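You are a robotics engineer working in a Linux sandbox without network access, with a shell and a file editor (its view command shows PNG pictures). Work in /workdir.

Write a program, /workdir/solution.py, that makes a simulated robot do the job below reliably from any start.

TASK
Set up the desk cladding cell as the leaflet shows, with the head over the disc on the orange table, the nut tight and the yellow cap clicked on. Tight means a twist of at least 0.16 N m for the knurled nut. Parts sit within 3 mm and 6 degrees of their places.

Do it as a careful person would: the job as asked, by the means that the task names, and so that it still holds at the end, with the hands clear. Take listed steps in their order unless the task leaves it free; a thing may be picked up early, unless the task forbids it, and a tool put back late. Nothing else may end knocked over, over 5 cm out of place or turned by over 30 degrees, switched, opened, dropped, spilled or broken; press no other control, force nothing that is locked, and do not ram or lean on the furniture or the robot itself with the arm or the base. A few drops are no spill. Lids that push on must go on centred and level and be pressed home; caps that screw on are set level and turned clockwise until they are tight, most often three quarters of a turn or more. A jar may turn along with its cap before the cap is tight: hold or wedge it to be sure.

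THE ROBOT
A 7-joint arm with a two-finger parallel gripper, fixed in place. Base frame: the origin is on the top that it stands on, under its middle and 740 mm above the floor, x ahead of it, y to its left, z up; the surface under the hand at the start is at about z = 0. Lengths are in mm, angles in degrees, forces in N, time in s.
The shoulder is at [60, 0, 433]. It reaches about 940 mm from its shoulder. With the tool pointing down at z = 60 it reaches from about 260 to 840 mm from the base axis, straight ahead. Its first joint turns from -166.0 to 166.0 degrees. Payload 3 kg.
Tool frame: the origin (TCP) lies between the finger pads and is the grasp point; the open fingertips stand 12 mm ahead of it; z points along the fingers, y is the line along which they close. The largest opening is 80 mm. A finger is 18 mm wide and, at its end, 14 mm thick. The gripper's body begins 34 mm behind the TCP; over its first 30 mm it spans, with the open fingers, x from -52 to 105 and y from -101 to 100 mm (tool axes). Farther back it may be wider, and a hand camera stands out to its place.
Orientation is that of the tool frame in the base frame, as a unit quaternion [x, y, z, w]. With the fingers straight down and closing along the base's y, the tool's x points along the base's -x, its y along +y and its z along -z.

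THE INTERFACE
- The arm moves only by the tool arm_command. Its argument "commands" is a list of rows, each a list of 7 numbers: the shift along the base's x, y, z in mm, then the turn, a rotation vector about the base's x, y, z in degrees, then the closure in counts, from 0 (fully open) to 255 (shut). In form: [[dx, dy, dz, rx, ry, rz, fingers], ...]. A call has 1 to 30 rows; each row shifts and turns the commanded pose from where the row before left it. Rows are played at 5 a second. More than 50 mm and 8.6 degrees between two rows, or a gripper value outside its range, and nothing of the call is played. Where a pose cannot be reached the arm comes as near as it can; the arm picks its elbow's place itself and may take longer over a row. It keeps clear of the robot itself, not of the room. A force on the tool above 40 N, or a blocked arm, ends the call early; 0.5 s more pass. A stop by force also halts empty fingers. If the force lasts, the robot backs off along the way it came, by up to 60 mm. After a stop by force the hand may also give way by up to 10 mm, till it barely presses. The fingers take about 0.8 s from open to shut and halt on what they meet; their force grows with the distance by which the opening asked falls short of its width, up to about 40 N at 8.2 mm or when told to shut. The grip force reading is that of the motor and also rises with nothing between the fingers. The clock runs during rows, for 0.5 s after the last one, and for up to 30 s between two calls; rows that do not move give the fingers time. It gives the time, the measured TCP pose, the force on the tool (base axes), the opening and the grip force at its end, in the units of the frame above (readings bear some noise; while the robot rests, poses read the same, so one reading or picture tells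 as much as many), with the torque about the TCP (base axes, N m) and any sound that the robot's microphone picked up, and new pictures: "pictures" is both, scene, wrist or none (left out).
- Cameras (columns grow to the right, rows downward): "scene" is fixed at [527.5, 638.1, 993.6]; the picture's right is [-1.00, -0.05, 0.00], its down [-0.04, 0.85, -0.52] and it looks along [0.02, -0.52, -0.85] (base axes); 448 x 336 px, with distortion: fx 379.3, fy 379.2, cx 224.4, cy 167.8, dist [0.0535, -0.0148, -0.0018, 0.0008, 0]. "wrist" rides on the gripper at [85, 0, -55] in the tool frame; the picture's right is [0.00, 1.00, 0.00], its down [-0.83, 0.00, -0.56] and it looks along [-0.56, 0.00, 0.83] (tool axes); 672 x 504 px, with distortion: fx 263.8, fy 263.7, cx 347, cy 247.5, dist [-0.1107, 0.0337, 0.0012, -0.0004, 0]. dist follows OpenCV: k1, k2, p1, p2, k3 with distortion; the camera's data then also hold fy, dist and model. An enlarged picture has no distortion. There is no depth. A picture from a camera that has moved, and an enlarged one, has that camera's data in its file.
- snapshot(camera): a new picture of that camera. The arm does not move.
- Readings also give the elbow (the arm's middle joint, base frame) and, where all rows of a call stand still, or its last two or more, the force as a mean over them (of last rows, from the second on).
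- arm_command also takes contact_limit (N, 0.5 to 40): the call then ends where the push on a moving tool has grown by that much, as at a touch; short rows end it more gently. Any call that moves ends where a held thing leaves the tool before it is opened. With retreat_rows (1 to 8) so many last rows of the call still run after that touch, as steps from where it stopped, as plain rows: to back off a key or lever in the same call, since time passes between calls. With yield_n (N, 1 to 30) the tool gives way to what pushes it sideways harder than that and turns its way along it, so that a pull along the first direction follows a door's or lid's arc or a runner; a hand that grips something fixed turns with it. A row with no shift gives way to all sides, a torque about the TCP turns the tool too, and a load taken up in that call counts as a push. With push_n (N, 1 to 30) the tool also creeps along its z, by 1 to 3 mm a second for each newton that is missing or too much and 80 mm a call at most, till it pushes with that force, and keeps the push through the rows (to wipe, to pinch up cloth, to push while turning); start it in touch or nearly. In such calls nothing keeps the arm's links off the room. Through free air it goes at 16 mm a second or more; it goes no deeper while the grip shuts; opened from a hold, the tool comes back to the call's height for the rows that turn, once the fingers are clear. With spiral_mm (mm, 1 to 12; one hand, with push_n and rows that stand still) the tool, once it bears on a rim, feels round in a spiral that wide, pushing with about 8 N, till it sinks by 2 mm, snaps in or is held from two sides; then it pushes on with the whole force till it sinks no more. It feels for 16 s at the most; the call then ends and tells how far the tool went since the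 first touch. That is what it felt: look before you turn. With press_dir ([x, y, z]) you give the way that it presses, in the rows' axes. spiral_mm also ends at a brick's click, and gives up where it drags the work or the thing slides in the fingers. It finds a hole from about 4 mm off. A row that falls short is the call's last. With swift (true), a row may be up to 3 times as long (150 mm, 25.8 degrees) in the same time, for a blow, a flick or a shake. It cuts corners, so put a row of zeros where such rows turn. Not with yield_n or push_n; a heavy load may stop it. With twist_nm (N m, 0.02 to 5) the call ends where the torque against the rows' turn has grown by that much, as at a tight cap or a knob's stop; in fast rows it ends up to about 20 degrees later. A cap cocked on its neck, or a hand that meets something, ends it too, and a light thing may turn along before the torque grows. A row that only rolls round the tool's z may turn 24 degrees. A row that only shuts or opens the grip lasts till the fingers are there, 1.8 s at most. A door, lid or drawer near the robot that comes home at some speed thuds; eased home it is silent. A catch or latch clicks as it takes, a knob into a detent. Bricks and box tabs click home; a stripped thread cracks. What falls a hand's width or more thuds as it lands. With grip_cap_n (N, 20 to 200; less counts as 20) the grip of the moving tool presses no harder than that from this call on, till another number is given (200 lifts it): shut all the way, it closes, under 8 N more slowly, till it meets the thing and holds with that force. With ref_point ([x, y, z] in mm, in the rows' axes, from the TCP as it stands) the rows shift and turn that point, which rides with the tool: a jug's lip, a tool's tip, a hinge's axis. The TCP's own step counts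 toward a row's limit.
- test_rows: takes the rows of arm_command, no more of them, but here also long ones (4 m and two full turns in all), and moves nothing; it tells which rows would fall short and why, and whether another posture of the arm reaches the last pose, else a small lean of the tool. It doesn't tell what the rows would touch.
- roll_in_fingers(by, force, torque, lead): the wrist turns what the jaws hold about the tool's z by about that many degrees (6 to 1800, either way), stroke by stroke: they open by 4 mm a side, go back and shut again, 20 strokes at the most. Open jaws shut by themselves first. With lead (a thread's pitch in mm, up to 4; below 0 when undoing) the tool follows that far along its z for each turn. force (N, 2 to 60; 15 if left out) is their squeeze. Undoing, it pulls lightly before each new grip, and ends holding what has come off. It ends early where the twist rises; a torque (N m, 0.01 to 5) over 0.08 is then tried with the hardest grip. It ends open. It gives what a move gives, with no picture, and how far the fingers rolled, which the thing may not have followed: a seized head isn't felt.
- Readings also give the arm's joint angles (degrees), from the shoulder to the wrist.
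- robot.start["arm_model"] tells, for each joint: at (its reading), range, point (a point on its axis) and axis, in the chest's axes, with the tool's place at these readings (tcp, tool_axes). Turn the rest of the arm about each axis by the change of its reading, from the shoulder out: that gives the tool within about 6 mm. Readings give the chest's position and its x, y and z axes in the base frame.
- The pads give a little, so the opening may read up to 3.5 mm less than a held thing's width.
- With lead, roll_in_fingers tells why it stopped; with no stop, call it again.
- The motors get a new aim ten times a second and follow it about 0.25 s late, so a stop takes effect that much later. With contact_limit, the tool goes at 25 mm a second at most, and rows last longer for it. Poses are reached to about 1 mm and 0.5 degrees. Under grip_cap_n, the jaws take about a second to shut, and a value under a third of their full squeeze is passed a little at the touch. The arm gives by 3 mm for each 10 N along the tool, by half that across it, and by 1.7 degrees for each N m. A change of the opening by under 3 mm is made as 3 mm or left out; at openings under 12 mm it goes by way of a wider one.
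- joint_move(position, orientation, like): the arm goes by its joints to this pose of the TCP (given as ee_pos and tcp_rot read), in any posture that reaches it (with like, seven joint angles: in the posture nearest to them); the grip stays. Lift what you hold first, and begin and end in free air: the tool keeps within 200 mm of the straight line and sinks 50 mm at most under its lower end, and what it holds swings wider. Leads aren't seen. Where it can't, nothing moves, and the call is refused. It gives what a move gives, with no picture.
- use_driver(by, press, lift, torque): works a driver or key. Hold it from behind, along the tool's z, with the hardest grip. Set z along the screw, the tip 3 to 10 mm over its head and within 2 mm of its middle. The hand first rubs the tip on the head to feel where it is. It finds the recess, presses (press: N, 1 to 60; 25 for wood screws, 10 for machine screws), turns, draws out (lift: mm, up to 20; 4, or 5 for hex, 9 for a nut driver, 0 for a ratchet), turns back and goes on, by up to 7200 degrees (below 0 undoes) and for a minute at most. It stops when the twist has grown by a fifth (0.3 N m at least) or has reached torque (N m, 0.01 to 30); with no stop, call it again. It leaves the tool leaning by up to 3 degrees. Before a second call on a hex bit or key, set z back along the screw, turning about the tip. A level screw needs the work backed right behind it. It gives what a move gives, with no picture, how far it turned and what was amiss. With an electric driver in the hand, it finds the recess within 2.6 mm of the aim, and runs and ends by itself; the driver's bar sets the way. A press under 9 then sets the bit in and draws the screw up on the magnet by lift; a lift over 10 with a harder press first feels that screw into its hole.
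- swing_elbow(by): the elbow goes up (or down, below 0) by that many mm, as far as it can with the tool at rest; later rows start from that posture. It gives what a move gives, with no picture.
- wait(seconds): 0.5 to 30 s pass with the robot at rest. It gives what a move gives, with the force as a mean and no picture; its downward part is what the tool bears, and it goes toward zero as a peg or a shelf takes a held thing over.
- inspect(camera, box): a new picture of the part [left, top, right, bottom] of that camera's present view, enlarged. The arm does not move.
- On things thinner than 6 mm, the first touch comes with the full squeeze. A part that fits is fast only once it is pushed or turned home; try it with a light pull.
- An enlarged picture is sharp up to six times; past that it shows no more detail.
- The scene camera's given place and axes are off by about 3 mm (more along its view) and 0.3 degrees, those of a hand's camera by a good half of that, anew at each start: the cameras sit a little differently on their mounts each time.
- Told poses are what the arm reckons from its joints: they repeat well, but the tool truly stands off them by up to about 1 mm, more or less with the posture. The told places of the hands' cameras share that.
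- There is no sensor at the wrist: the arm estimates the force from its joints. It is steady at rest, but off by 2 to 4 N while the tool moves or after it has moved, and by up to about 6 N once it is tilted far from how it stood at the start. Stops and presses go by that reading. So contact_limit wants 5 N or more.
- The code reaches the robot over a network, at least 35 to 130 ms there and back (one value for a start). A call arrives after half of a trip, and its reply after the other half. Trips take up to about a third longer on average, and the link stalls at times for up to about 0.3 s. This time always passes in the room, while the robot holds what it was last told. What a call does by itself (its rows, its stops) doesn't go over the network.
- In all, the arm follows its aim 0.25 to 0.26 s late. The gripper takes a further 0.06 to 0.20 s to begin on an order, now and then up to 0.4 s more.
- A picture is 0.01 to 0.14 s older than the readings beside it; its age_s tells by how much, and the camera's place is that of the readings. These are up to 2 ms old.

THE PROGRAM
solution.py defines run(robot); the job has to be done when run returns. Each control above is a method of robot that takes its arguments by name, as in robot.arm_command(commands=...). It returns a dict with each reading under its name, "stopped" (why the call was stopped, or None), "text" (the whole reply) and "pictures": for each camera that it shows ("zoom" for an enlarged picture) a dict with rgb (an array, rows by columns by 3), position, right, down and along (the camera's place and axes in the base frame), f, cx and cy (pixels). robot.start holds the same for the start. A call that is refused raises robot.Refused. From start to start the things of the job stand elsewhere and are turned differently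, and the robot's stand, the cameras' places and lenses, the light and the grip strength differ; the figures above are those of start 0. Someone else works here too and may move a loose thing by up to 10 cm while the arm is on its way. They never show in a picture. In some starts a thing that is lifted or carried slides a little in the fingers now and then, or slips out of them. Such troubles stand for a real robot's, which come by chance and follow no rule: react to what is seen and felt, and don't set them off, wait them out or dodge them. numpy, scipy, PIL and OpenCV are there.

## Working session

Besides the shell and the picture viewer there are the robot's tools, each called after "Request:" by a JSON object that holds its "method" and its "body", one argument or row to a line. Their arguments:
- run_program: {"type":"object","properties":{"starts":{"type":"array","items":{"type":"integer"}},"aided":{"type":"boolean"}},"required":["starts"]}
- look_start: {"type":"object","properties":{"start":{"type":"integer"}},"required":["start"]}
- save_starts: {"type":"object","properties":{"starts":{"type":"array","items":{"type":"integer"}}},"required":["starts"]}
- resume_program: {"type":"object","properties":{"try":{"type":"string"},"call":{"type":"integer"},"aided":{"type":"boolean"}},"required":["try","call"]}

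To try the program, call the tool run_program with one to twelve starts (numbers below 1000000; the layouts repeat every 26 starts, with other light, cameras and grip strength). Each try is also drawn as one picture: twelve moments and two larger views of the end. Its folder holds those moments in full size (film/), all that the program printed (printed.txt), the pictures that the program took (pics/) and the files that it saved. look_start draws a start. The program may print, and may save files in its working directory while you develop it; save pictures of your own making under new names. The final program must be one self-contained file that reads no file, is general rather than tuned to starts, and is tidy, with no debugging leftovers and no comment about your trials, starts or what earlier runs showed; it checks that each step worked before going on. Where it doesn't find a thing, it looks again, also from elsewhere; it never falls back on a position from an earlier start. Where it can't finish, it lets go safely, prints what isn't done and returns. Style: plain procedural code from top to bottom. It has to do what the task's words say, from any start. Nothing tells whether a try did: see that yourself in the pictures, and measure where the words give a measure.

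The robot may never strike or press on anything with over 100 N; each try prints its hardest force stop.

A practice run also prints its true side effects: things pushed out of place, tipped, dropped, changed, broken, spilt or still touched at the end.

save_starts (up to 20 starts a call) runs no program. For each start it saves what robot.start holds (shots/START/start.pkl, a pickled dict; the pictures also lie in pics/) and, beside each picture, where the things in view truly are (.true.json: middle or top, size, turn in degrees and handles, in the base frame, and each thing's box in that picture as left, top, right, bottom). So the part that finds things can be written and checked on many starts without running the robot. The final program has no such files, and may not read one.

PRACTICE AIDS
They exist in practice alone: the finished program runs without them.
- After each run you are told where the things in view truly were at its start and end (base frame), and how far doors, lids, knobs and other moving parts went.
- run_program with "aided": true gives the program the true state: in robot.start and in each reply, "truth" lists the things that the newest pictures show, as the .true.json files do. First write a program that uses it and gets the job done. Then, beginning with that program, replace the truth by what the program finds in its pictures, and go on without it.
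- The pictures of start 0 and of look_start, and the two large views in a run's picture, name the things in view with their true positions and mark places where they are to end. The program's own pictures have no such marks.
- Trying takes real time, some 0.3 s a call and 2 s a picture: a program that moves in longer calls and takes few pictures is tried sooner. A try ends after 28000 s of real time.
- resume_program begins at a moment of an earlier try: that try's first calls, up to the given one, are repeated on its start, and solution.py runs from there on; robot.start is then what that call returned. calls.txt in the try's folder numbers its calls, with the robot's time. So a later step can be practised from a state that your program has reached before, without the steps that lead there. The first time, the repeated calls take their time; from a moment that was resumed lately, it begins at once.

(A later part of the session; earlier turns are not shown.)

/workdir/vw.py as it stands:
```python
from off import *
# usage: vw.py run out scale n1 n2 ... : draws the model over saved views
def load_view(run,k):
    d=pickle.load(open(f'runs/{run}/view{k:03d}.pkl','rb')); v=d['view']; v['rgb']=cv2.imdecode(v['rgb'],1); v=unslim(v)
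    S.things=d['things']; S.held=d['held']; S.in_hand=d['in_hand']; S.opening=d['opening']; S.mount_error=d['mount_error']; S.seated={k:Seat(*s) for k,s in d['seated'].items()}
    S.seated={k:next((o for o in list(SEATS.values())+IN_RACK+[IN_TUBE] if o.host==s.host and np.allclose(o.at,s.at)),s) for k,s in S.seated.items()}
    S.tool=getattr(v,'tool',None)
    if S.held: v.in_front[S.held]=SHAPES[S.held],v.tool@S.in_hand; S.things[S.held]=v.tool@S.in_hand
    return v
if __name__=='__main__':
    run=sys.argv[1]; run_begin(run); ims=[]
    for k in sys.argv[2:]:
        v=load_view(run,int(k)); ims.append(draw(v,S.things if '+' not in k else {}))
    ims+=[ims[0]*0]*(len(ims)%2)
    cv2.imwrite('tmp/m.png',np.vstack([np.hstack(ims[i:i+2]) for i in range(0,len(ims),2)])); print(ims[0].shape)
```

```bash
cd /workdir && cat src/60_planning.py src/80_job.py
```

```text
# ---------------------------------------------------------------- choosing grasps

@lru_cache(None)
def grasps(name):
    """The tool poses in a part's frame that hold it, each with the jaws' width and a cost."""
    found, points = [], skin(SHAPES[name], 4)
    for x, y, z, spin, width, cost in GRIPS[name]:
        for lean in range(-170, 181, 10):
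            tool = pose([x, y, z], turn(Z, spin) @ turn(Y, lean) @ DOWN) @ pose(-PAD * Z)
            if distance(HAND, unapply(tool, points)).min() > 4:
                found.append((tool, width, cost))
    return [np.array(column) for column in zip(*found)]


def variants(name, T):
    """The poses of a part that look the same as this one."""
    spins = np.array([0] if name == "arm" else range(0, 360, 15) if name in ROUND else [0, 180])
    if name in ROUND and abs(T[2, 2]) < 0.98:
        spins = np.degrees(np.arctan2(T[2, 1], T[2, 0])) + np.array([0, 180])
    return np.array([T @ pose(rotation=turn(Z, spin)) for spin in spins])


def alike(name, T, near):
    """The variant of a part's pose that is turned most like another pose."""
    if name in ROUND:
        return pose(T[:3, 3], swing(near[:3, 2], T[:3, 2]) @ near[:3, :3])
    return min(variants(name, T), key=lambda other: np.linalg.norm(rotation_between(other, near)))


def seat_pose(seat):
    return S.things[seat.host] @ seat.at if seat.host else seat.at


def stances(name, seat):
    """The poses that a part may have in the fingers at a seat. A sheet may be taken, and a little less put, askew."""
    stands = variants(name, seat_pose(seat))
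    if name in SHEETS:
        pivot, tilts = (Z * 0, (0, -4, 4)) if seat.host else (Z * (SHAPES[name][0][4] - 9), range(-25, 26, 5))
        return np.concatenate([stands @ about(pivot, [0, 0, 0, tilt, 0, 0]) for tilt in tilts])
    return stands


def options_at(name, seat, ground, choice=None):
    """For each grasp, the best way to stand at a seat with it: its cost, the part's pose, a drop, and joint angles."""
    holds, widths, hold_costs = choice or grasps(name)
    stands = stances(name, seat)
    tools = stands[:, None] @ holds
    cost, drop, joints = np.full(tools.shape[:2], np.inf), np.zeros(tools.shape[:2]), np.zeros(tools.shape[:2] + (7,))
    askew = np.abs(tools[..., 2, 1])
    usable = (tools[..., 2, 2] < (-0.995 if seat is SEATS["nut"] else -0.42)) & ((askew < 0.15) | (name in SHEETS))
    usable &= (hold_costs < ROUGH) | (seat.host is None)
    for width in set(widths):
        chosen = usable & (widths == width)
        jaws = np.concatenate([skin(fingers(width + room), 3) for room in (1, JAW_ROOM)])
        tight, wide = (np.minimum(headroom(heights, tools[chosen], jaws), headroom(heights, tools[chosen], skin(HAND, 7)) - 3)
                       for heights in (ground.tight, ground.wide))
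        drop[chosen] = np.maximum(0, 1.4 - tight)
        cost[chosen] = np.where(drop[chosen] > seat.drop, np.inf, drop[chosen] / 10 + 1.2 * (wide < tight - 3) * (wide < 1))
    lean = np.arccos(np.clip(-tools[..., 2, 2], -1, 1))
    cost += lean + 2 * lean ** 2 + 12 * askew * (name in SHEETS)
    chosen = np.isfinite(cost)
    if chosen.any():
        joints[chosen], effort = postures(tools[chosen], ground, seat.depth + 50)
        cost[chosen] += effort
    best = cost.argmin(0), np.arange(len(holds))
    return SimpleNamespace(seat=seat, cost=cost[best], stand=stands[best[0]], drop=drop[best], joints=joints[best])


def free_spot(ground):
    """A place on the desk with room round it, at an easy distance from the robot."""
    spots = apply(S.things["cell"], np.stack(np.meshgrid(range(-240, 121, 10), range(130, 561, 10), 0), -1).reshape(-1, 3))
    room = 2 * cv2.distanceTransform((ground.bare < 1).astype(np.uint8), cv2.DIST_L2, 5)[map_index(spots)]
    reach = np.linalg.norm(spots[:, :2] - S.shoulder[:2], axis=1)
    return spots[np.argmax(np.minimum(room, 125) - 0.35 * np.maximum(np.abs(reach - 520) - 50, 0))]


def stopovers(name, ground):
    """Seats at which a part can be put down, to be taken anew."""
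    if name in SHEETS:
        return [seat for seat in IN_RACK if ground.tight[map_index(seat_pose(seat)[:3, 3])] < 40]
    spot = free_spot(ground)
    rests = [ON_CONE, TIP_UP] if name == "nozzle" else [rest for rest in RESTS[name] if rest != ON_HEAD]
    turns = [turn(Z, yaw) @ turn(rest, 1) for rest in rests
             for yaw in range(0, 1 if name in ROUND and rest == UPRIGHT else 360, 45)]
    return [IN_TUBE] * (name == "nozzle") + [Seat(None, resting(name, rotation, spot), 0, 0) for rotation in turns]


def overhung(name, without):
    """Whether another loose part lies on this one."""
    above = height_map([other for other in S.things if other not in LOOSE or other in (name, *without, *S.seated)])
    points = apply(S.things[name], skin(SHAPES[name], 3))
    return (above.bare[map_index(points)] > points[:, 2].max() + 2).any()


def plan(name, seat, doubts=0, without=()):
    """The first move of the cheapest way to bring a part to a seat, or None. Doubts are extra costs of its grasps."""
    ground, here = height_map((name, *without)), S.things[name]
    holds, widths, hold_costs = choice = [column.copy() for column in grasps(name)]
    if S.held:
        holds[S.grasp] = np.linalg.inv(S.in_hand)
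    elif name not in S.seated and overhung(name, without):
        return None
    source = Seat(None, here, S.seated[name].depth if name in S.seated else 20, 0)
    stops = [options_at(name, place, ground, choice) for place in (source, seat)]
    stops[0].cost = np.where(np.arange(len(holds)) == S.grasp, 0, np.inf) if S.held else stops[0].cost + doubts
    stops[1].cost += doubts
    if (stops[0].cost + stops[1].cost + hold_costs).min() > REGRASP:
        stops += [options_at(name, place, ground, choice) for place in stopovers(name, ground)]
    costs = np.array([stop.cost for stop in stops])
    moves = costs[:, None] + costs + hold_costs + REGRASP
    rest_of_way = np.where(np.arange(len(stops)) == 1, 0, np.inf)
    for _ in stops:
        rest_of_way[2:] = (moves.min(2) + rest_of_way).min(1)[2:]
    total = moves[0] + rest_of_way[:, None]
    if not np.isfinite(total.min()):
        return None
    to, k = np.unravel_index(total.argmin(), total.shape)
    ends = [SimpleNamespace(seat=stop.seat, stance=np.linalg.inv(seat_pose(stop.seat)) @ stop.stand[k], drop=stop.drop[k],
                            joints=stop.joints[k]) for stop in (stops[0], stops[to])]
    log("plan", name, "to", ends[1].seat.host, "final" if to == 1 else "stopover", "cost", total.min() - REGRASP, stops[0].cost[k], stops[to].cost[k], "grip", apply(holds[k], PAD * Z), "leans", [round(angle(-Z, (seat_pose(e.seat) @ e.stance @ holds[k])[:3, 2])) for e in ends], "askew", [round(90 - angle(-Z, (seat_pose(e.seat) @ e.stance @ holds[k])[:3, 1])) for e in ends], "drop", ends[1].drop)  #DBG
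    return SimpleNamespace(name=name, grasp=k, hold=holds[k], width=widths[k], source=ends[0], target=ends[1])


def corridors(points, ground):
    """The headings and lengths by which a part can slide over the desk, each with the room that it gains."""
    low, tall = (2 * cv2.distanceTransform((ground.bare < height).astype(np.uint8), cv2.DIST_L2, 5) for height in (1, 45))
    room, lengths = np.minimum(low, 30) + np.minimum(tall, 130) / 2, np.arange(0, 101, 5)
    for heading in range(0, 360, 5):
        moved = points + lengths[:, None, None] * (turn(Z, heading) @ X)
        rubbing = (moved[..., 2] + 3 < ground.bare[map_index(moved)]).sum(1)
        merit = room[map_index(moved)].mean(1) - np.abs(np.linalg.norm(moved[:, 0, :2] - S.shoulder[:2], axis=1) - 520) / 15
        for k in 8, 14, 20:
            if rubbing[:k + 1].max() <= rubbing[0] + 2 and merit[k] > merit[0] + 3:
                yield heading, lengths[k], merit[k] - merit[0]


def strokes_to_try(points, ground):
    """Ways to push a part, the simplest first: the heading, the length, four turns of the tool, its opening and its height."""
    plain = product(corridors(points, ground), range(0, 360, 90), [0], range(-25, 26, 5), (-0.1, 0.1), (0, 78), [3.5])
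    strokes = np.array([(*way, *rest) for way, *rest in plain]).reshape(-1, 9)
    varied = strokes + S.chance.normal(size=strokes.shape) * [0, 0, 0, 0, 7, 10, 12, 0, 0]
    varied[:, 8] += S.chance.random(len(varied)) ** 2 * 0.4 * np.ptp(points[:, 2])
    strokes = np.concatenate([strokes, varied])
    costs = np.abs(strokes[:, 4:]) @ [1 / 3, 1 / 5, 1 / 3, 1 / 40, 1] - strokes[:, 2]
    return np.delete(strokes[costs.argsort()], 2, 1)


def plan_push(name):
    """A stroke of the fingers that pushes a part into the open: its two ends, joint angles and an opening; or None."""
    ground, crowded, hand = height_map([name]), height_map(), skin(HAND, 9)
    points, centre = apply(S.things[name], skin(SHAPES[name], 5)), apply(S.things[name], middle(SHAPES[name]))
    foot, top = max(points[:, 2].min(), 0), points[:, 2].max()
    for margin, stroke in product(("tight", "bare"), strokes_to_try(points, ground)):
        heading, length, spin, skew, lean, askew, opening, tip = stroke
        way, R = turn(Z, heading) @ X, turn(Z, heading + spin + skew) @ turn(Y, lean) @ turn(X, askew) @ DOWN
        jaws = skin(fingers(opening), 4)
        finger = jaws[(jaws[:, 1] * R[2, 1] <= 0) | (opening == 0)] @ R.T
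        low = finger[finger[:, 2] - finger[:, 2].min() < top - foot - tip]
        front = low[low @ way > (low @ way).max() - 3].mean(0)
        rear = centre + way * (((points - centre) @ way).min() - 3)
        tools = np.tile(pose([*(rear - front)[:2], foot + tip - finger[:, 2].min()], R), (25, 1, 1))
        tools[:, :3, 3] += np.linspace(-4, length + 2, 25)[:, None] * way
        checks = (crowded, tools[:1], hand), (crowded, tools[:1], jaws), (ground, tools, jaws), (ground, tools, hand)
        if all(headroom(getattr(heights, margin), *what).min() > 2 for heights, *what in checks):
            joints, effort = postures(tools[[0, -1]], ground, 70)
            if effort.max() < 6 and np.abs(joints[0] - joints[1]).max() < 1:
                log("push", name, tools[0, :3, 3], tools[-1, :3, 3], margin, stroke, effort)  #DBG
                return tools[0], tools[-1], joints[0], opening


def hemmed_in_later(name):
    """Whether the parts that go on before this one would leave no way to take it."""
    if name not in S.things or np.linalg.norm(unapply(S.things["cell"], S.things[name][:3, 3])[:2]) > 240:
        return False
    now = dict(S.things)
    for other in LOOSE[:LOOSE.index(name)]:
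        S.things[other] = seat_pose(SEATS[other])
    ground = height_map([other for other in LOOSE[LOOSE.index(name):]])
    S.things = now
    return np.isinf(options_at(name, Seat(None, now[name], 20, 0), ground).cost).all()


# ---------------------------------------------------------------- looking round

def look_for_cell():
    ground = height_map(floor=270)
    spots = [orange_spot(view) for view in S.cameras.values()] + [np.array([550, y, 0]) for y in (0, 300, -300)]
    for spot in spots:
        if spot is not None:
            look_down(spot, 480, ground)
            found = find_cell(make_view(S.robot.snapshot(camera="wrist")["pictures"]["wrist"], "wrist"))
            if found:
                return levelled(found.T, found.T[:3, 3])
    raise Trouble("the cell is nowhere to be seen")


def calibrate_camera():
    """Looks at the cell from four sides; that tells how the camera sits on the hand, and where the cell is."""
    ground, cell = height_map(), S.things["cell"]
    tools = np.array([pose([*cell[:2, 3], 300], turn(Z, yaw) @ DOWN) for yaw in range(0, 360, 15)])
    joints, effort = postures(tools, ground)
    first = np.argmin(effort + 3 * np.abs(joints[:, 6] + np.pi))
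    travel(tools[first], joints[first], ground)
    views = []
    for quarter in range(4):
        if quarter:
            by_joints(S.aim @ pose(rotation=turn(Z, 90)), S.joints + np.eye(7)[6] * np.pi / 2)
        views.append(close_up(outline("cell", cell)))
    result = fit("cell", cell, views, [20, 20, 0.3, 0.3, 0.3, 5], 12, mount_doubt=2.5)
    log("calibration", result.share, result.mount_error, (S.mount @ nudge(result.mount_error))[:3, 3])  #DBG
    S.mount_error = result.mount_error
    update("cell", levelled(lifted(result.T, -result.T[2, 3]), result.T[:3, 3] * [1, 1, 0]))


def tour_of_desk(shift=0):
    """Takes the hand's camera over each part of the desk in turn."""
    ground = height_map(floor=100)
    for x, y in (80, -20), (80, 200), (80, 420), (-170, 420), (-170, 200), (-170, -20):
        yield look_down(apply(S.things["cell"], [x + shift, y + shift, 0]), 480, ground)


def find_parts(views, spot, spread, floors=FLOORS[:1]):
    """Checks the loose parts against the views, and searches round a spot for those that are not in their places."""
    for name in LOOSE:
        if name in S.things and name not in S.seated:
            result = fit(name, S.things[name], views, [3, 3, 0.5, 0.5, 0.5, 3], 4, slack=0.7)
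            log("check", name, result.share, result.surplus)  #DBG
            if result.share < 0.35 and result.surplus < -10:
                forget(name)
    for floor, name in product(floors, ("arm", "body", "nozzle", "cap", "nut", "lens", "disc", "block", "collar")):
        found = name not in S.things and search(name, views, spot, spread, *floor)
        if found:
            log("found", name, floor, apply(found.T, middle(SHAPES[name])), round(angle(found.T[:3, 2], Z)), found.share)  #DBG
            S.things[name] = found.T


def survey():
    cell = look_for_cell()
    S.things.update({name: cell for name in FIXED}, leaflet=cell @ pose([170, 320, 0], turn(Y, 27)))
    for name, seat in zip(["guard"] + PANELS, IN_RACK):
        S.things[name], S.seated[name] = seat_pose(seat), seat
    calibrate_camera()
    views, from_afar = zip(*[(overview(), close_up(outline("cell", S.things["cell"]), 25, "scene")) for _ in tour_of_desk()])
    from_afar = sorted(from_afar, key=lambda view: len(edges_in_view(view, "plate", S.things["plate"])[0]))[-2:]
    for doubt in 7, 3:
        register(from_afar, "plate", doubt)
    S.cameras["scene"].T = from_afar[0].T
    del S.things["leaflet"]
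    S.things["leaflet"] = find_leaflet(views)
    find_parts(views, apply(S.things["cell"], [-20, 190, 0]), 432)
    dump("things", S.things)  #DBG


def look_again(name):
    """Finds a part anew: first round where the hand is, then all over the desk."""
    spot = S.tool[:3, 3] * [1, 1, 0]
    for seat in [SEATS[name]] + (IN_RACK if name in SHEETS else [IN_TUBE] * (name == "nozzle")):
        near = seat.host in S.things and np.linalg.norm((seat_pose(seat)[:3, 3] - spot)[:2]) < 90
        if near and name not in S.things and not any(other is seat for other in S.seated.values()):
            look_at_seat(name, seat)
            if name in S.things and sits_on(name, seat) and name not in LAST_BIT:
                S.seated[name] = seat
    if name not in S.things:
        look_down(spot, 430, height_map(floor=100))
        find_parts([overview()], spot, 200)
    for shift in 0, 60:
        if name not in S.things:
            find_parts([overview() for _ in tour_of_desk(shift)], apply(S.things["cell"], [-20, 190, 0]), 432, FLOORS)
    if name not in S.things:
        raise Trouble(f"the {name} is nowhere to be seen")


# ---------------------------------------------------------------- the job

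def back_off():
    """After a mishap: takes the hand up, and notes whether it is empty."""
    play(steps_between(S.tool, lifted(S.tool, np.clip(330 - S.tool[2, 3], 0, 80)), 15))
    if S.held and S.opening < max(1.5, S.held_width - 12):
        forget(S.held)
        S.held = None
    if S.held:
        S.held_width = min(S.held_width, S.opening)


def set_aside(name):
    bring(name, stopovers(name, height_map([name]))[0], False)


def make_way(name, seat):
    """Takes away a neighbour that keeps the hand from a part, or else pushes the part into the open."""
    for other in LOOSE:
        near = other in S.things and np.linalg.norm((S.things[other] - S.things[name])[:3, 3]) < 170
        if near and other != name and other not in S.seated and plan(name, seat, without=[other]):
            return set_aside(other)
    push(name)


def bring(name, seat, may_clear=True):
    """Brings a part to a seat, by way of stopovers if need be, and tries again after mishaps."""
    doubts = np.zeros(len(grasps(name)[0]))
    for _ in range(12):
        if name not in S.things:
            look_again(name)
        if S.seated.get(name) is seat:
            return
        move = plan(name, seat, doubts)
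        if S.held and not move:
            break
        try:
            if not move:
                make_way(name, seat) if may_clear else push(name)
                continue
            if not S.held:
                take(move)
            put(move.target)
            if move.target.seat is seat:
                return
        except Trouble as trouble:
            log("TROUBLE", trouble)  #DBG
            back_off()
            if move and name in S.things:
                doubts[move.grasp] += 2.5
    raise Trouble(f"the {name} could not be put in its place")


def withdraw():
    """Sets down what is still held, and takes the hand up, clear of everything."""
    if S.held:
        with suppress(Trouble):
            set_aside(S.held)
    with suppress(Trouble):
        if S.held:
            feel_down(lifted(S.aim, -S.aim[2, 3]), 7)
            let_go()
    with suppress(Trouble):
        look_down(S.things.get("cell", S.tool)[:3, 3], 480, height_map())


def run(robot):
    begin(robot)
    try:
        survey()
        for name in LOOSE + PANELS[:2]:
            if name == "arm":
                for other in filter(hemmed_in_later, LOOSE[4:]):
                    with suppress(Trouble):
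                        set_aside(other)
            bring(name, SEATS[name])
        bring("guard", IN_RACK[1])
        for name in "panel 3", "guard":
            bring(name, SEATS[name])
    except Trouble as trouble:
        print("Gave up:", trouble)
    withdraw()
    dbg_final()  #DBG
    left = [name for name in SEATS if S.seated.get(name) is not SEATS[name]]
    print("Not done: " + ", ".join(left) if left else "The cell is set up.")
```

```bash
cd /workdir && cat src/70_handling.py; cat lg.py; cat res.py; cat vw2.py; cat ed.py; cat build.py
```

```text
# ---------------------------------------------------------------- measuring close up

def outline(name, T):
    return apply(T, skin(SHAPES[name], 12))


def mismatch(name, T, other):
    """How far apart a part's middle is in two poses, and by how much it is turned."""
    centre = middle(SHAPES[name])
    return np.linalg.norm(apply(T, centre) - apply(other, centre)), np.linalg.norm(rotation_between(alike(name, T, other), other))


def sits_on(name, seat):
    shift, tilt = mismatch(name, S.things[name], seat_pose(seat))
    log("seated", name, shift, tilt, dbg_true(name, S.things[name]))  #DBG
    return shift < 3 and tilt < (3 if name in SHEETS else 5)


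def update(name, T):
    """Notes a thing's pose. What is fixed to it or sits on it goes along."""
    change, group = T @ np.linalg.inv(S.things[name]), list(FIXED) if name in FIXED else [name]
    for other, seat in S.seated.items():
        group += [other] * (seat.host in group)
    for other in group:
        S.things[other] = change @ S.things[other]


def levelled(T, centre):
    """The pose set upright by a turn about a point."""
    return pose(centre, swing(T[:3, 2], Z)) @ pose(-centre) @ T


def forget(name):
    S.things.pop(name, None)
    S.seated.pop(name, None)


def measure_host(seat, views):
    """Refines the pose of the thing that a seat is on."""
    guess, lean = S.things[seat.host], 1
    if seat.host in FIXED:
        guess, lean = lifted(guess, -guess[2, 3]), 0.3
    result = fit(seat.host, guess, views, [4, 4, 0.7, lean, lean, 2], 4)
    log("host", seat.host, "share", result.share, "moved", (result.T @ seat.at)[:3, 3] - seat_pose(seat)[:3, 3], rotation_between(S.things[seat.host], result.T))  #DBG
    if result.share > 0.3:
        update(seat.host, levelled(result.T, apply(result.T @ seat.at, Z * seat.depth)))


def measure_held(views):
    """Refines how the held part sits in the fingers, where it may have slid and turned."""
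    name, before, tool = S.held, S.in_hand, views[0].tool

    def refined(guess):
        return fit(name, guess, views, [2, 0.3, 1.5, 0.3, 2, 0.3], 3, tool[:3, :3], 0.05)

    results = [refined(tool @ before)]
    if name in SHEETS or min(results[0].share, results[0].newest) < 0.55:
        leans = np.arange(-20, 21) * min(60 / radius(SHAPES[name]), 1.5)
        spans = np.arange(-7.5, 8, 1.5), 0, np.arange(-7.5, 13, 1.5), 0, leans, 0
        results += map(refined, scan(name, tool @ before, views, tool @ pose(PAD * Z), spans))
    result = max(results, key=lambda other: other.share + 0.04 * (other is results[0]))
    S.in_hand = np.linalg.inv(tool) @ result.T
    log("held", name, "share", result.share, len(results), "moved", apply(S.in_hand, middle(SHAPES[name])) - apply(before, middle(SHAPES[name])), rotation_between(before, S.in_hand), "first", results[0].share, results[0].newest, dbg_true(name, result.T))  #DBG
    views[0].in_front[name] = SHAPES[name], result.T
    if max(mismatch(name, S.in_hand, before)) > 4:
        raise Trouble(f"the {name} has slid in the fingers")


def measure_part(name, views):
    """Adds a close view of a part and refines its pose; a part that is not there is forgotten."""
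    before = S.things[name]
    views.append(close_up(outline(name, before), 12))
    result = fit(name, before, views, [5, 5, 1.5, 1.5, 1.5, 3], 5)
    if result.newest < 0.45:
        results = [fit(name, lifted(before, rise), views[-1:], [10, 10, 5, 3, 3, 8], 12) for rise in (0, 6, -6)]
        result = max(result, *results, key=lambda other: other.newest)
    log("part", name, "share", result.share, result.newest, "moved", apply(result.T, middle(SHAPES[name])) - apply(before, middle(SHAPES[name])), rotation_between(before, result.T))  #DBG
    if result.newest < 0.35:
        forget(name)
        raise Trouble(f"the {name} is not where it was")
    S.things[name] = result.T


# ---------------------------------------------------------------- taking and putting

def come_over(tool, joints):
    travel(tool, inverse(tool[None], joints[None])[0][0], height_map())


def feel_down(tool, force):
    """Goes slowly to a pose till something pushes back."""
    return play(steps_between(S.aim, tool, 1.5), contact_limit=force)


def take(move):
    name, planned = move.name, S.things[move.name]

    def tool(height):
        return lifted(S.things[name] @ move.source.stance @ move.hold, height)

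    askew = 25 * abs(tool(0)[2, 1])
    set_jaws(move.width + JAW_ROOM + askew)
    come_over(tool(70), move.source.joints)
    views = []
    for height in 30, 0:
        measure_part(name, views)
        if max(mismatch(name, S.things[name], planned)) > 5:
            raise Trouble(f"the {name} lies a little differently")
        play(steps_between(S.aim, tool(height), 25), contact_limit=9)
        if max(off_by(tool(height))) > 2.5:
            raise Trouble(f"something is in the way of the fingers at the {name}")
    set_jaws(0)
    log("grip", name, move.width, S.opening, S.force)  #DBG
    if not -4.5 < S.opening - move.width < 2 + askew or S.opening < 1.5:
        set_jaws(move.width + JAW_ROOM + askew)
        raise Trouble(f"the fingers did not get hold of the {name}")
    miss = np.linalg.inv(S.tool) @ tool(0)
    S.in_hand = nudge(np.append(miss[:3, 3], rotation_between(pose(), miss)) * [1, 0, 1, 0, 1, 0]) @ np.linalg.inv(move.hold)
    S.held, S.held_width, S.grasp = name, min(S.opening, move.width), move.grasp
    S.seated.pop(name, None)
    line(lifted(S.aim, move.source.seat.depth + 20), stride=12)


def let_go():
    S.things[S.held], S.held = S.tool @ S.in_hand, None
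    set_jaws(S.held_width + JAW_ROOM + 1)
    line(lifted(S.aim, 60), stride=15)


def line_up(end):
    """Measures the held part and its seat from two heights, and steers the part down to just over the seat's mouth."""
    def stand(height):
        return lifted(seat_pose(end.seat) @ end.stance, end.seat.depth + height)

    come_over(stand(50) @ np.linalg.inv(S.in_hand), end.joints)
    views, trim = [], np.zeros(3)
    for height in 12, 8:
        both = np.concatenate([outline(S.held, S.tool @ S.in_hand), outline(S.held, stand(0))])
        views.append(close_up(both, 22))
        from_afar = close_up(both, 12, "scene")
        if end.seat.host:
            measure_host(end.seat, views)
            register([from_afar], end.seat.host, 1.5)
        measure_held([views[-1], from_afar])
        line(stand(height) @ np.linalg.inv(S.in_hand), stride=12, contact_limit=9)
    for before, height in (8, 5), (5, 2.5):
        trim += (stand(before) - S.tool @ S.in_hand)[:3, 3] * [0.8, 0.8, 0]
        line(pose(trim) @ stand(height) @ np.linalg.inv(S.in_hand))
    log("   steer", (stand(2.5) - S.tool @ S.in_hand)[:3, 3], trim)  #DBG
    return trim + (stand(2.5) - S.tool @ S.in_hand)[:3, 3] * [0.8, 0.8, 0]


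def corner_first(end, trim):
    """Dips one lower corner of a sheet into its slot, slides it to the slot's end, and lets the other corner in."""
    ground, points, ways = height_map(), np.concatenate([skin(HAND, 7), skin(fingers(S.opening), 3)]), []
    for tilt, side in product((5, 3.5, 2), (1, -1)):
        stages = (-4, 2.5 + 1.5 * tilt, tilt), (-4, 0, tilt), (3.5, 0, tilt), (3.5, max(-6, end.drop - end.seat.depth), 0)
        stands = np.array([pose([side * along, 0, end.seat.depth + rise], turn(Y, side * lean)) for along, rise, lean in stages])
        tools = pose(trim) @ seat_pose(end.seat) @ stands @ end.stance @ np.linalg.inv(S.in_hand)
        if inverse(tools, np.tile(S.joints, (len(tools), 1)))[1].all():
            ways.append((min(headroom(ground.tight, tools, points).min(), 3) + tilt / 3
                         + np.clip(headroom(ground.wide, tools, points).min(), 0, 8) / 20, tools))
    log("   corner", [round(float(way[0]), 1) for way in ways])  #DBG
    if ways:
        tools = max(ways, key=lambda way: way[0])[1]
        line(tools[0], stride=8)
        for first, last in zip(tools, tools[1:]):
            feel_down(last @ np.linalg.inv(first) @ S.aim, 8)


def lower(end):
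    """Lowers the held part into its seat, and feels for the hole if it catches on the rim."""
    trim, sheet = line_up(end), S.held in SHEETS
    goal = lifted(seat_pose(end.seat) @ end.stance, end.drop + LAST_BIT.get(S.held, 0) * (end.seat is SEATS[S.held]))

    def caught():
        log("short", (S.tool @ S.in_hand - goal)[:3, 3], S.force)  #DBG
        allowed = 0.56 * (end.seat.depth - end.drop) if sheet else max(min(0.55 * end.seat.depth, 4.5), end.drop)
        return end.seat.host and (S.tool @ S.in_hand - goal)[2, 3] > allowed

    if sheet:
        corner_first(end, trim)
    feel_down(pose(trim - Z * (2 if end.drop == 0 else 0)) @ goal @ np.linalg.inv(S.in_hand), 7)
    if not sheet and caught():
        play([np.zeros(6)] * 5, push_n=10, spiral_mm=3, press_dir=[0, 0, -1])
    check_arrival(S.tool, {"stopped": None})
    if caught():
        raise Trouble(f"the {S.held} does not go in")


def ease_off():
    """Takes back the part of the last move that only pressed."""
    play(steps_between(S.aim, pose(Z * (S.tool - S.aim)[2, 3]) @ S.aim, 5))


def tighten_nut():
    """Turns the nut down till the twist has risen well past what makes it tight."""
    for _ in range(6):
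        reply = note(S.robot.roll_in_fingers(by=1800, force=30, torque=0.3, lead=1.25))
        S.aim, S.closure = S.tool, closure_for(S.opening)
        if reply["stopped"]:
            break
    return "torque asked for" in str(reply["stopped"])


def click_cap():
    """Presses harder step by step, as the arm gives about 3 mm for 10 N, till the cap is heard to snap on."""
    for _ in range(8):
        if "snap" in S.heard or (S.tool - S.aim)[2, 3] > 9 or play([[0, 0, -1, 0, 0, 0]] * 2)["stopped"]:
            break
    return "snap" in S.heard


def look_at_seat(name, seat):
    """Looks from a little way off whether a part is in a seat or on its rim, and tells how well the best pose fits."""
    place, sheet = seat_pose(seat), name in SHEETS
    look_down(place[:3, 3], max(place[2, 3] + 250, 380), height_map(), place[:3, 1] if sheet else None)
    views = [close_up(outline(name, place), 25, camera) for camera in ("wrist", "scene")]
    if sheet:
        measure_host(seat, views[:1])
    register(views[1:], seat.host, 1.5)
    place, heights = seat_pose(seat), np.arange(0, seat.depth + 3, 2)
    if sheet:
        spans = np.arange(-14, 15, 2), 0, heights, np.arange(-6, 6.1, 1), np.arange(-6, 6.1, 1), 0
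    else:
        spans = np.arange(-6, 7, 1.5), np.arange(-6, 7, 1.5), heights, 0, 0, 0
    results = [fit(name, guess, views, [3, 3, 2, 1.5, 1.5, 1.5], 3) for guess in [place] + scan(name, place, views, place, spans)]
    best = max(results, key=lambda result: result.share + 0.02 * (result is results[0]))
    log("at seat", name, seat.host, [round(float(r.share), 2) for r in results], apply(np.linalg.inv(seat_pose(seat)) @ best.T, middle(SHAPES[name])) - middle(SHAPES[name]), rotation_between(pose(), np.linalg.inv(seat_pose(seat)) @ best.T))  #DBG
    if best.share > 0.45 and (sheet or colour_fits(name, best.T, views[:1])):
        S.things[name] = best.T
    else:
        forget(name)


def put(end):
    name, seat, fasten = S.held, end.seat, {"nut": tighten_nut, "cap": click_cap}.get(S.held)
    S.heard = ""
    lower(end)
    if fasten and seat.host:
        if not fasten():
            raise Trouble(f"the {name} does not get fast")
        S.seated[name] = seat
    ease_off()
    let_go()
    if seat.host:
        S.things[name] = alike(name, seat_pose(seat), S.things[name])
    if name in SHEETS:
        look_at_seat(name, seat)
    elif name not in S.seated:
        measure_part(name, [])
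    if seat.host:
        if name not in S.things or not sits_on(name, seat):
            raise Trouble(f"the {name} does not sit right")
        S.seated[name] = seat


def push(name):
    stroke = plan_push(name)
    if not stroke:
        raise Trouble(f"there is no way to take the {name}")
    start, end, joints, opening = stroke
    set_jaws(opening)
    come_over(lifted(start, 70), joints)
    before = S.things[name]
    measure_part(name, [])
    shift = pose((S.things[name] - before)[:3, 3] * [1, 1, 0])
    line(shift @ start, contact_limit=9)
    forget(name)
    line(shift @ end, contact_limit=12)
    line(pose(8 * unit((start - end)[:3, 3])) @ S.aim, lifted(S.aim, 70))
import sys,re,glob,signal
signal.signal(signal.SIGPIPE,signal.SIG_DFL)
# usage: lg.py RUN[/] [pattern] [-v] [t0:t1]
args=[a for a in sys.argv[1:] if a!='-v' and not re.fullmatch(r'\d+:\d+',a)]
span=[tuple(map(int,a.split(':'))) for a in sys.argv[1:] if re.fullmatch(r'\d+:\d+',a)] or [(0,1e9)]
run=args[0]; pat=args[1] if len(args)>1 else '.'
for f in sorted(glob.glob(f'/workdir/runs/{run}/log.txt') or glob.glob(f'/workdir/runs/{run}*/log.txt')):
    print('==',f.split('/')[-2])
    for l in open(f):
        l=re.sub(r'\s+',' ',l.strip()); l=re.sub(r'^\[(\d+)s \d+r\]',r'\1',l).replace('[ ','[').replace(' ]',']')
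        m=re.match(r'\d+',l)
        if not m or not span[0][0]<=int(m[0])<=span[0][1] or 'view offset' in l: continue
        l=l.replace('the force on the tool changed by as much as was asked','TOUCH').split('; the commanded')[0].replace(', ',' ')
        if re.match(r'\d+ \. ',l):
            m=re.search(r' q \[.*?\] ?(.*)',l)
            if '-v' not in sys.argv:
                if not m[1] or 'TOUCH' in m[1] and 'heard' not in m[1]: continue
                l=l.split(' F ')[0]+' '+m[1]
        elif re.match(r'\d+ (cand|truth|travel|view|steer|cell)',l) and '-v' not in sys.argv and pat=='.': continue
        if re.search(pat,l): print(l[:200])
# usage: res.py RUN VIEW 'code' : builds solution.py that goes on from the state saved with that view
import sys,pickle,base64,subprocess,re,os,textwrap,numpy as np
run,k,code=sys.argv[1],int(sys.argv[2]),sys.argv[3]
d=pickle.load(open(f'runs/{run}/view{k:03d}.pkl','rb')); d.pop('view')
st=pickle.load(open(f"shots/{int(run.split('start')[1])}/start.pkl",'rb')); st={a:b for a,b in st.items() if a!='truth'}
for p in st['pictures'].values(): p['rgb']=np.asarray(p['rgb']).shape
scene=None
for j in range(k,0,-1):
    v=pickle.load(open(f'runs/{run}/view{j:03d}.pkl','rb'))['view']
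    if v.get('slack'): scene=v['T']; break
if os.path.exists(f'tmp/{run}_scene.npy'): scene=np.load(f'tmp/{run}_scene.npy')
def plain(x):
    return {a:plain(b) for a,b in x.items()} if isinstance(x,dict) else [plain(a) for a in x] if isinstance(x,(list,tuple)) else x.tolist() if hasattr(x,'tolist') else x
open('tmp/extra.py','w').write(f'''

def run(robot):
    d, st, scene = {plain(d)!r}, {plain(st)!r}, {plain(scene)!r}
    for p in st["pictures"].values(): p["rgb"] = np.zeros(p["rgb"], np.uint8)
    begin(SimpleNamespace(start=st)); S.robot = robot; note(robot.wait(seconds=0.5)); S.aim = S.tool
    S.closure = closure_for(S.opening); S.cameras["scene"].T = np.array(scene)
    S.things = {{k: np.array(T) for k, T in d["things"].items()}}; S.mount_error = np.array(d["mount_error"])
    S.seated = {{k: next(o for o in list(SEATS.values()) + IN_RACK + [IN_TUBE] if o.host == s[0] and np.allclose(o.at, s[1])) for k, s in d["seated"].items()}}
    try:
{textwrap.indent(code,' '*8)}
    except Trouble as trouble:
        print("Gave up:", trouble)
    withdraw()
    dbg_final()
''')
subprocess.run(['python3','build.py','tmp/extra.py'])
t=None
for l in open(f'runs/{run}/log.txt'):
    if re.search(rf'\bview {k}$',l.strip()): t=int(re.match(r'\[(\d+)s',l)[1])
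print([l.strip() for l in open(f'runs/{run}/calls.txt') if re.match(r'\d+ [\d.]+ s',l) and abs(float(l.split()[1])-t)<1.2])
from vw import *
# usage: vw2.py scale run:k[+] ... : draws the held part (or all with !) over saved views
ims=[]; sc=float(sys.argv[1])
for a in sys.argv[2:]:
    run,k=a.split(':'); run_begin(run); v=load_view(run,int(k.strip('+!')))
    items={} if '+' in k else S.things if '!' in k or not S.held else {S.held:S.things[S.held]}
    im=draw(v,items,sc*672/v.rgb.shape[1]); ims.append(cv2.resize(im,(int(672*sc),int(504*sc))))
ims+=[ims[0]*0]*(len(ims)%2)
cv2.imwrite('tmp/m.png',np.vstack([np.hstack(ims[i:i+2]) for i in range(0,len(ims),2)]))
def sub(f,a,b,n=1):
    f='/workdir/src/'+f; t=open(f).read(); assert t.count(a)>=1,(f,a); open(f,'w').write(t.replace(a,b) if n==0 else t.replace(a,b,n))
def cut(f,a,b,new):
    f='/workdir/src/'+f; t=open(f).read(); i=t.index(a); j=t.index(b,i) if b else len(t); open(f,'w').write(t[:i]+new+t[j:])
import sys,glob,re
final='final' in sys.argv
extra=[a for a in sys.argv[1:] if a.endswith('.py')]
fs=sorted(f for f in glob.glob('/workdir/src/[1-9]*.py'))
if not final: fs.insert(1,'/workdir/src/05_debug.py')
t=''.join(open(f).read() for f in fs+extra)
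if final: t=''.join(l for l in t.splitlines(True) if '#DBG' not in l)
open('/workdir/solution.py','w').write(t.rstrip()+'\n')
if not final and not extra: open('/workdir/sol.py','w').write(t)
```

```bash
cd /workdir && python3 lg.py 019_start1 . 95:330 | head -90
```

```text
== 019_start1
97 host cell share 0.81 moved [-0.03 -0.05 0.07] [-0.05 0.07 0.01]
97 register cell 0.68 [0.47 0.36 -0.1] [0.68 0.35 0.32]
97 held block share 0.72 1 moved [0.11 0.02 -0.04] [-0.13 0.06 0.09] first 0.72 0.61 TRUE-EST [0.5 0. 0.2] tilt 1/0.2
102 short [-0.04 0.06 0.24] [0.6 -1.4 -5.5]
102 short [-0.04 0.06 0.24] [0.6 -1.4 -5.5]
106 part block share 0.77 0.78 moved [-0.34 0.16 -0.47] [0.06 0.5 0.22]
106 seated block 0.61 0.55 TRUE-EST [0.2 -0.4 0.7] tilt 0/0.5
106 plan collar to cell final cost 0.65 0.01 0.64 grip [0. 0. 19.] leans [0 0] askew [0 0] drop 6.4
110 climbing
117 part collar share 0.76 0.78 moved [0.57 -0.5 -1.09] [-0.35 0.44 -0.01]
120 part collar share 0.75 0.75 moved [-0.2 -0.26 -0.38] [-0.33 0.14 0.01]
123 grip collar 34 33.0 [-0.6 -1.4 0.3]
131 . [392.7 355.9 226.2] heard: thud stopped: the held thing left the tool
131 posture off [4. 9. -1. -12. 0. 3. -29.]
131 TROUBLE the collar slipped in the fingers
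134 register cell 0.72 [0.42 0.33 -1.08] [0.72 0.34 0.33]
134 at seat collar cell [0.22 0.23 0.2 0.22] [0.69 -0.23 -0.36] [-0.29 0.26 0.]
136 check arm 0.82 114.25
136 check nut 0.73 57.93
136 check nozzle 0.66 36.92
136 check body 0.75 110.46
136 check lens 0.0 -2.25
136 check cap 0.0 -2.25
136 found collar (0 ()) [433.41 411.66 17.] 97 0.94
136 push collar [395.96 436.97 29.53] [458.21 393.37 29.53] tight [325. 70. 90. 2.33 -0.35 3.79 0. 16.56] [0.01 0.01]
156 part collar share 0.22 0.22 moved [-2.57 -2.45 -0.64] [0.01 -1.82 -0.44]
156 TROUBLE the collar is not where it was
160 check arm 0.78 103.77
160 check nut 0.73 56.97
160 check nozzle 0.55 26.07
160 check body 0.7 91.8
160 check lens 0.0 -2.25
160 check cap 0.61 37.85
160 found collar (0 ()) [293.08 422.51 17.] 102 0.82
160 plan collar to cell final cost 6.34 1.89 4.44 grip [0. 0. 14.] leans [42 60] askew [0 0] drop 0.0
160 push arm [304.43 467.62 15.52] [200.04 449.21 15.52] tight [190. 100. 180. 0. 0. -0.1 0. 3.5] [0. 0.]
172 part arm share 0.88 0.9 moved [0.28 0.03 0.05] [0.12 -0.14 0.04]
184 check collar 0.0 -129.15
184 check nut 0.61 32.82
184 check nozzle 0.0 -2.25
184 check body 0.0 -2.25
184 check lens 0.65 62.97
184 check cap 0.65 47.18
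184 found arm (0 ()) [169.43 446.44 11.05] 0 0.84
184 found collar (0 ()) [190.83 425.16 17.] 90 0.82
184 push arm [215.62 461.19 16.26] [140.78 447.99 16.26] tight [190. 70. 90. 0. 5. -0.1 0. 3.5] [0.25 0.18]
193 part arm share 0.77 0.78 moved [0.09 0.32 -0.61] [-0.11 -0.27 0.16]
205 check collar 0.0 -129.15
205 check nut 0.6 29.38
205 check nozzle 0.0 -2.25
205 check body 0.0 -2.25
205 check lens 0.0 -2.25
205 check cap 0.0 -2.25
205 found arm (0 ()) [106.64 437.6 11.04] 0 0.79
205 found collar (0 ()) [122.91 443.79 17.] 91 0.84
205 push arm [164.98 368.08 15.52] [135.41 403.32 15.52] tight [130. 40. 90. 0. 0. 0.1 0. 3.5] [0. 0.]
214 part arm share 0.8 0.82 moved [0.35 -0.15 -0.53] [0.27 -0.39 -0.18]
220 TROUBLE the arm stopped 14 mm short: stopped in row 2: TOUCH
225 check collar 0.08 -106.86
225 check nut 0.3 -3.82
225 check nozzle 0.0 -2.25
225 check body 0.0 -2.25
225 check lens 0.0 -2.25
225 check cap 0.72 63.8
225 found arm (0 ()) [100.01 441.36 11.01] 0 0.75
225 found collar (0 ()) [142.48 402.7 17.] 88 0.57
225 plan arm to None final cost 0.82 0.01 0.01 grip [0. -10. 13.] leans [0 0] askew [0 0] drop 0.0
230 part arm share 0.84 0.86 moved [0.53 -0.17 -0.53] [0.44 -0.4 -0.04]
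233 part arm share 0.85 0.85 moved [0.02 -0.1 -0.1] [-0.01 -0.08 0.02]
236 grip arm 44.0 43.9 [1.1 0.4 -0.2]
243 held arm share 0.79 1 moved [0.04 -0.09 -0.34] [-0.03 0.36 0.03] first 0.79 0.68 TRUE-EST [0.2 -0.3 0.4] tilt 0/0.2
246 held arm share 0.8 1 moved [0.08 -0.02 0.01] [0.01 0. 0.01] first 0.8 0.7 TRUE-EST [0.2 -0.1 0.] tilt 0/0.3
250 short [-0.45 0.56 -0.27] [0.9 -0.8 2.4]
250 short [-0.45 0.56 -0.27] [0.9 -0.8 2.4]
253 part arm share 0.82 0.83 moved [0.17 0.36 -0.25] [-0.27 -0.04 0.12]
253 plan collar to cell final cost 6.16 2.84 3.32 grip [0. 0. 19.] leans [28 60] askew [0 0] drop 0.0
261 part collar share 0.03 0.03 moved [-9.6 17.54 -6.37] [0. 0.01 0.62]
261 TROUBLE the collar is not where it was
263 . [133.2 401.3 145.5] out of reach approached as far as the arm can: row 5 (row 5: joint 7 at its end (1 is at the shoulder); short by 11.0 mm and 0.0 degrees)
267 check arm 0.66 67.2
267 check nut 0.0 -2.25
267 check nozzle 0.0 -2.25
267 check body 0.0 -2.25
267 check lens 0.0 -2.25
267 check cap 0.71 52.22
267 found collar (0 ()) [95.77 421.39 17.] 86 0.77
267 plan collar to cell final cost 5.31 2.7 1.81 grip [0. 0. 22.] leans [46 40] askew [0 0] drop 0.0
267 push arm [55.51 381.59 15.52] [82.95 483.98 15.52] tight [75. 100. 270. 0. 0. 0.1 0. 3.5] [0.15 0.24]
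281 part arm share 0.84 0.85 moved [0.55 0.38 -0.39] [0.82 -0.51 0.47]
```

```bash
cd /workdir && python3 lg.py 019_start4 'plan|part|held|TROUBLE|view|grip|host|register' 560:800 | head -110
```

```text
== 019_start4
561 plan panel 1 to plate final cost 2.96 0.8 0.0 grip [-40. 0. 121.] leans [0 0] askew [0 0] drop 0.0
580 view 90
580 part panel 1 share 0.49 0.51 moved [4.52 0.02 -0.88] [-1.26 3.13 -0.28]
583 view 91
583 part panel 1 share 0.58 0.6 moved [-7.22 -2.66 -6.51] [-1.8 -0.15 0.37]
583 TROUBLE the panel 1 lies a little differently
585 plan panel 1 to plate final cost 3.06 1.3 0.0 grip [-30. 0. 121.] leans [4 0] askew [2 0] drop 0.0
598 view 92
598 part panel 1 share 0.55 0.58 moved [-3.11 3.73 -7.78] [2.67 -1.1 0.06]
598 TROUBLE the panel 1 lies a little differently
601 plan panel 1 to plate final cost 2.77 1.01 0.0 grip [30. 0. 121.] leans [2 0] askew [0 0] drop 0.0
617 view 93
617 part panel 1 share 0.75 0.79 moved [-0.33 0.17 0.18] [0.22 -0.16 -0.23]
619 view 94
619 part panel 1 share 0.6 0.58 moved [2.58 -0.67 0.08] [-0.54 -0.43 -0.01]
622 grip panel 1 4 4.0 [0. -1.6 0.8]
636 view 95
636 view 96
636 host plate share 0.49 moved [-0.01 -0.22 -0.92] [-0.2 -0.56 -0.17]
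636 register plate 0.75 [-0.68 -0.34 0.06] [0.75 0.55 0.6]
636 held panel 1 share 0.53 4 moved [-5.7 0.44 -8.18] [-0.03 -0.92 0.25] first 0.3 0.17 TRUE-EST [-2.4 -0.8 6.6] tilt 1/1.0
636 TROUBLE the panel 1 has slid in the fingers
640 plan panel 1 to rack stopover cost 10.54 0.0 1.78 grip [25.07 -0.31 112.43] leans [2 4] askew [1 4] drop 0.0
660 view 97
660 view 98
660 host rack share 0.38 moved [1.02 0.72 0.08] [-0.46 -0.31 -0.17]
660 register rack 0.52 [0.25 1.41 -2.24] [0.52 0.48 0.51]
660 held panel 1 share 0.68 4 moved [1.88 -0.13 -7.21] [-0.24 -0.4 -0.13] first 0.57 0.53 TRUE-EST [-0.4 -0.5 -1.] tilt 4/3.7
660 TROUBLE the panel 1 has slid in the fingers
664 plan panel 1 to rack stopover cost 9.75 0.0 1.02 grip [27.14 -0.05 105.01] leans [6 1] askew [6 0] drop 0.0
678 view 99
678 view 100
678 host rack share 0.42 moved [0.34 0.23 -1.02] [-0.2 -0.1 0.17]
678 register rack 0.51 [0.67 0.21 -0.46] [0.51 0.46 0.46]
678 held panel 1 share 0.71 4 moved [0.27 -0.45 1.18] [0.43 0.05 0.07] first 0.71 0.92 TRUE-EST [-0.2 0.1 0.3] tilt 0/0.5
682 view 101
682 view 102
682 host rack share 0.42 moved [0.13 0.06 -0.23] [-0.49 -0.24 0.06]
682 register rack 0.49 [0.6 -0.3 0.27] [0.49 0.47 0.46]
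682 held panel 1 share 0.76 4 moved [0.15 -0.09 0.55] [0.05 -0.05 -0.03] first 0.76 0.89 TRUE-EST [0.4 0.3 0.7] tilt 0/0.2
700 view 103
700 view 104
700 host rack share 0.38 moved [-0.14 0.06 2.05] [-0.05 -0.13 0.04]
700 register rack 0.5 [-1.23 4.1 -2.06] [0.5 0.43 0.48]
700 plan panel 1 to plate final cost 2.91 0.75 0.0 grip [40. 0. 121.] leans [0 0] askew [0 0] drop 0.0
716 view 105
716 part panel 1 share 0.75 0.8 moved [0.85 1.15 0.1] [0.57 0.13 0.62]
718 view 106
718 part panel 1 share 0.77 0.77 moved [-0.04 0.33 -0.05] [0.13 -0.3 -0.2]
721 grip panel 1 4 3.6 [-1.7 -0.3 0.5]
735 view 107
735 view 108
735 host plate share 0.49 moved [-0.53 -1.03 0.16] [0.13 -0.26 -0.03]
735 register plate 0.75 [-0.47 0.03 0.93] [0.75 0.55 0.63]
735 held panel 1 share 0.72 4 moved [-1.02 0.16 -0.61] [-0.07 0.33 0.15] first 0.72 0.81 TRUE-EST [-2.7 -0.2 1.] tilt 0/0.3
738 view 109
738 view 110
738 host plate share 0.5 moved [0.03 -0.07 -0.3] [0.08 -0.22 -0.04]
738 register plate 0.71 [-0.44 -0.11 1.13] [0.71 0.5 0.55]
738 held panel 1 share 0.81 4 moved [1.97 0.32 6.06] [-0.02 -0.01 0.09] first 0.73 0.68 TRUE-EST [-0.7 -0.5 7.] tilt 0/0.3
738 TROUBLE the panel 1 has slid in the fingers
742 plan panel 1 to plate final cost 4.69 0.0 2.53 grip [40.1 -0.21 126.85] leans [1 0] askew [-1 0] drop 0.0
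757 view 111
757 view 112
757 host plate share 0.51 moved [0.67 -0.41 -0.58] [-0.06 -0.39 -0.06]
757 register plate 0.75 [-0.46 0.07 -0.] [0.75 0.55 0.64]
757 held panel 1 share 0.68 4 moved [-0.38 -0.34 -6.59] [0.05 -0.55 -0.12] first 0.5 0.45 TRUE-EST [-1.3 -0.3 0.7] tilt 0/0.6
757 TROUBLE the panel 1 has slid in the fingers
761 plan panel 1 to plate final cost 7.17 0.0 5.01 grip [40.32 -0.01 119.87] leans [1 0] askew [-1 0] drop 0.0
776 view 113
776 view 114
776 host plate share 0.49 moved [-0.5 0.06 0.93] [0.2 -0.15 0.04]
776 register plate 0.75 [-0.85 0.32 0.82] [0.75 0.6 0.63]
776 held panel 1 share 0.7 4 moved [-0.26 -0.04 0.18] [-0.02 0.27 0.03] first 0.7 0.88 TRUE-EST [-1.4 -0.4 0.5] tilt 0/0.4
780 view 115
780 view 116
780 host plate share 0.49 moved [0.18 0.27 -0.21] [0.09 -0.22 -0.01]
780 register plate 0.72 [-0.45 0.1 1.07] [0.72 0.58 0.52]
780 held panel 1 share 0.78 4 moved [0.78 0.34 5.7] [-0.01 0.19 0.11] first 0.65 0.59 TRUE-EST [-0.8 -1.3 5.9] tilt 0/0.3
780 TROUBLE the panel 1 has slid in the fingers
784 plan panel 1 to plate final cost 9.68 0.0 7.52 grip [40.34 -0.17 126.08] leans [1 0] askew [-1 0] drop 0.0
799 view 117
799 view 118
799 host plate share 0.51 moved [0.11 0.24 -0.25] [0.02 -0.25 0.01]
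799 register plate 0.75 [-0.43 -0.16 0.55] [0.75 0.55 0.64]
799 held panel 1 share 0.75 4 moved [-1.82 -0.22 -6.06] [0.01 0.04 -0.04] first 0.57 0.44 TRUE-EST [-2.4 -0.9 0.1] tilt 0/0.4
799 TROUBLE the panel 1 has slid in the fingers
```

```bash
cd /workdir && python3 vw2.py 1 '019_start4:90!' '019_start4:91!' 019_start4:107 019_start4:108 019_start4:109 019_start4:110
```

```text
(no output)
```

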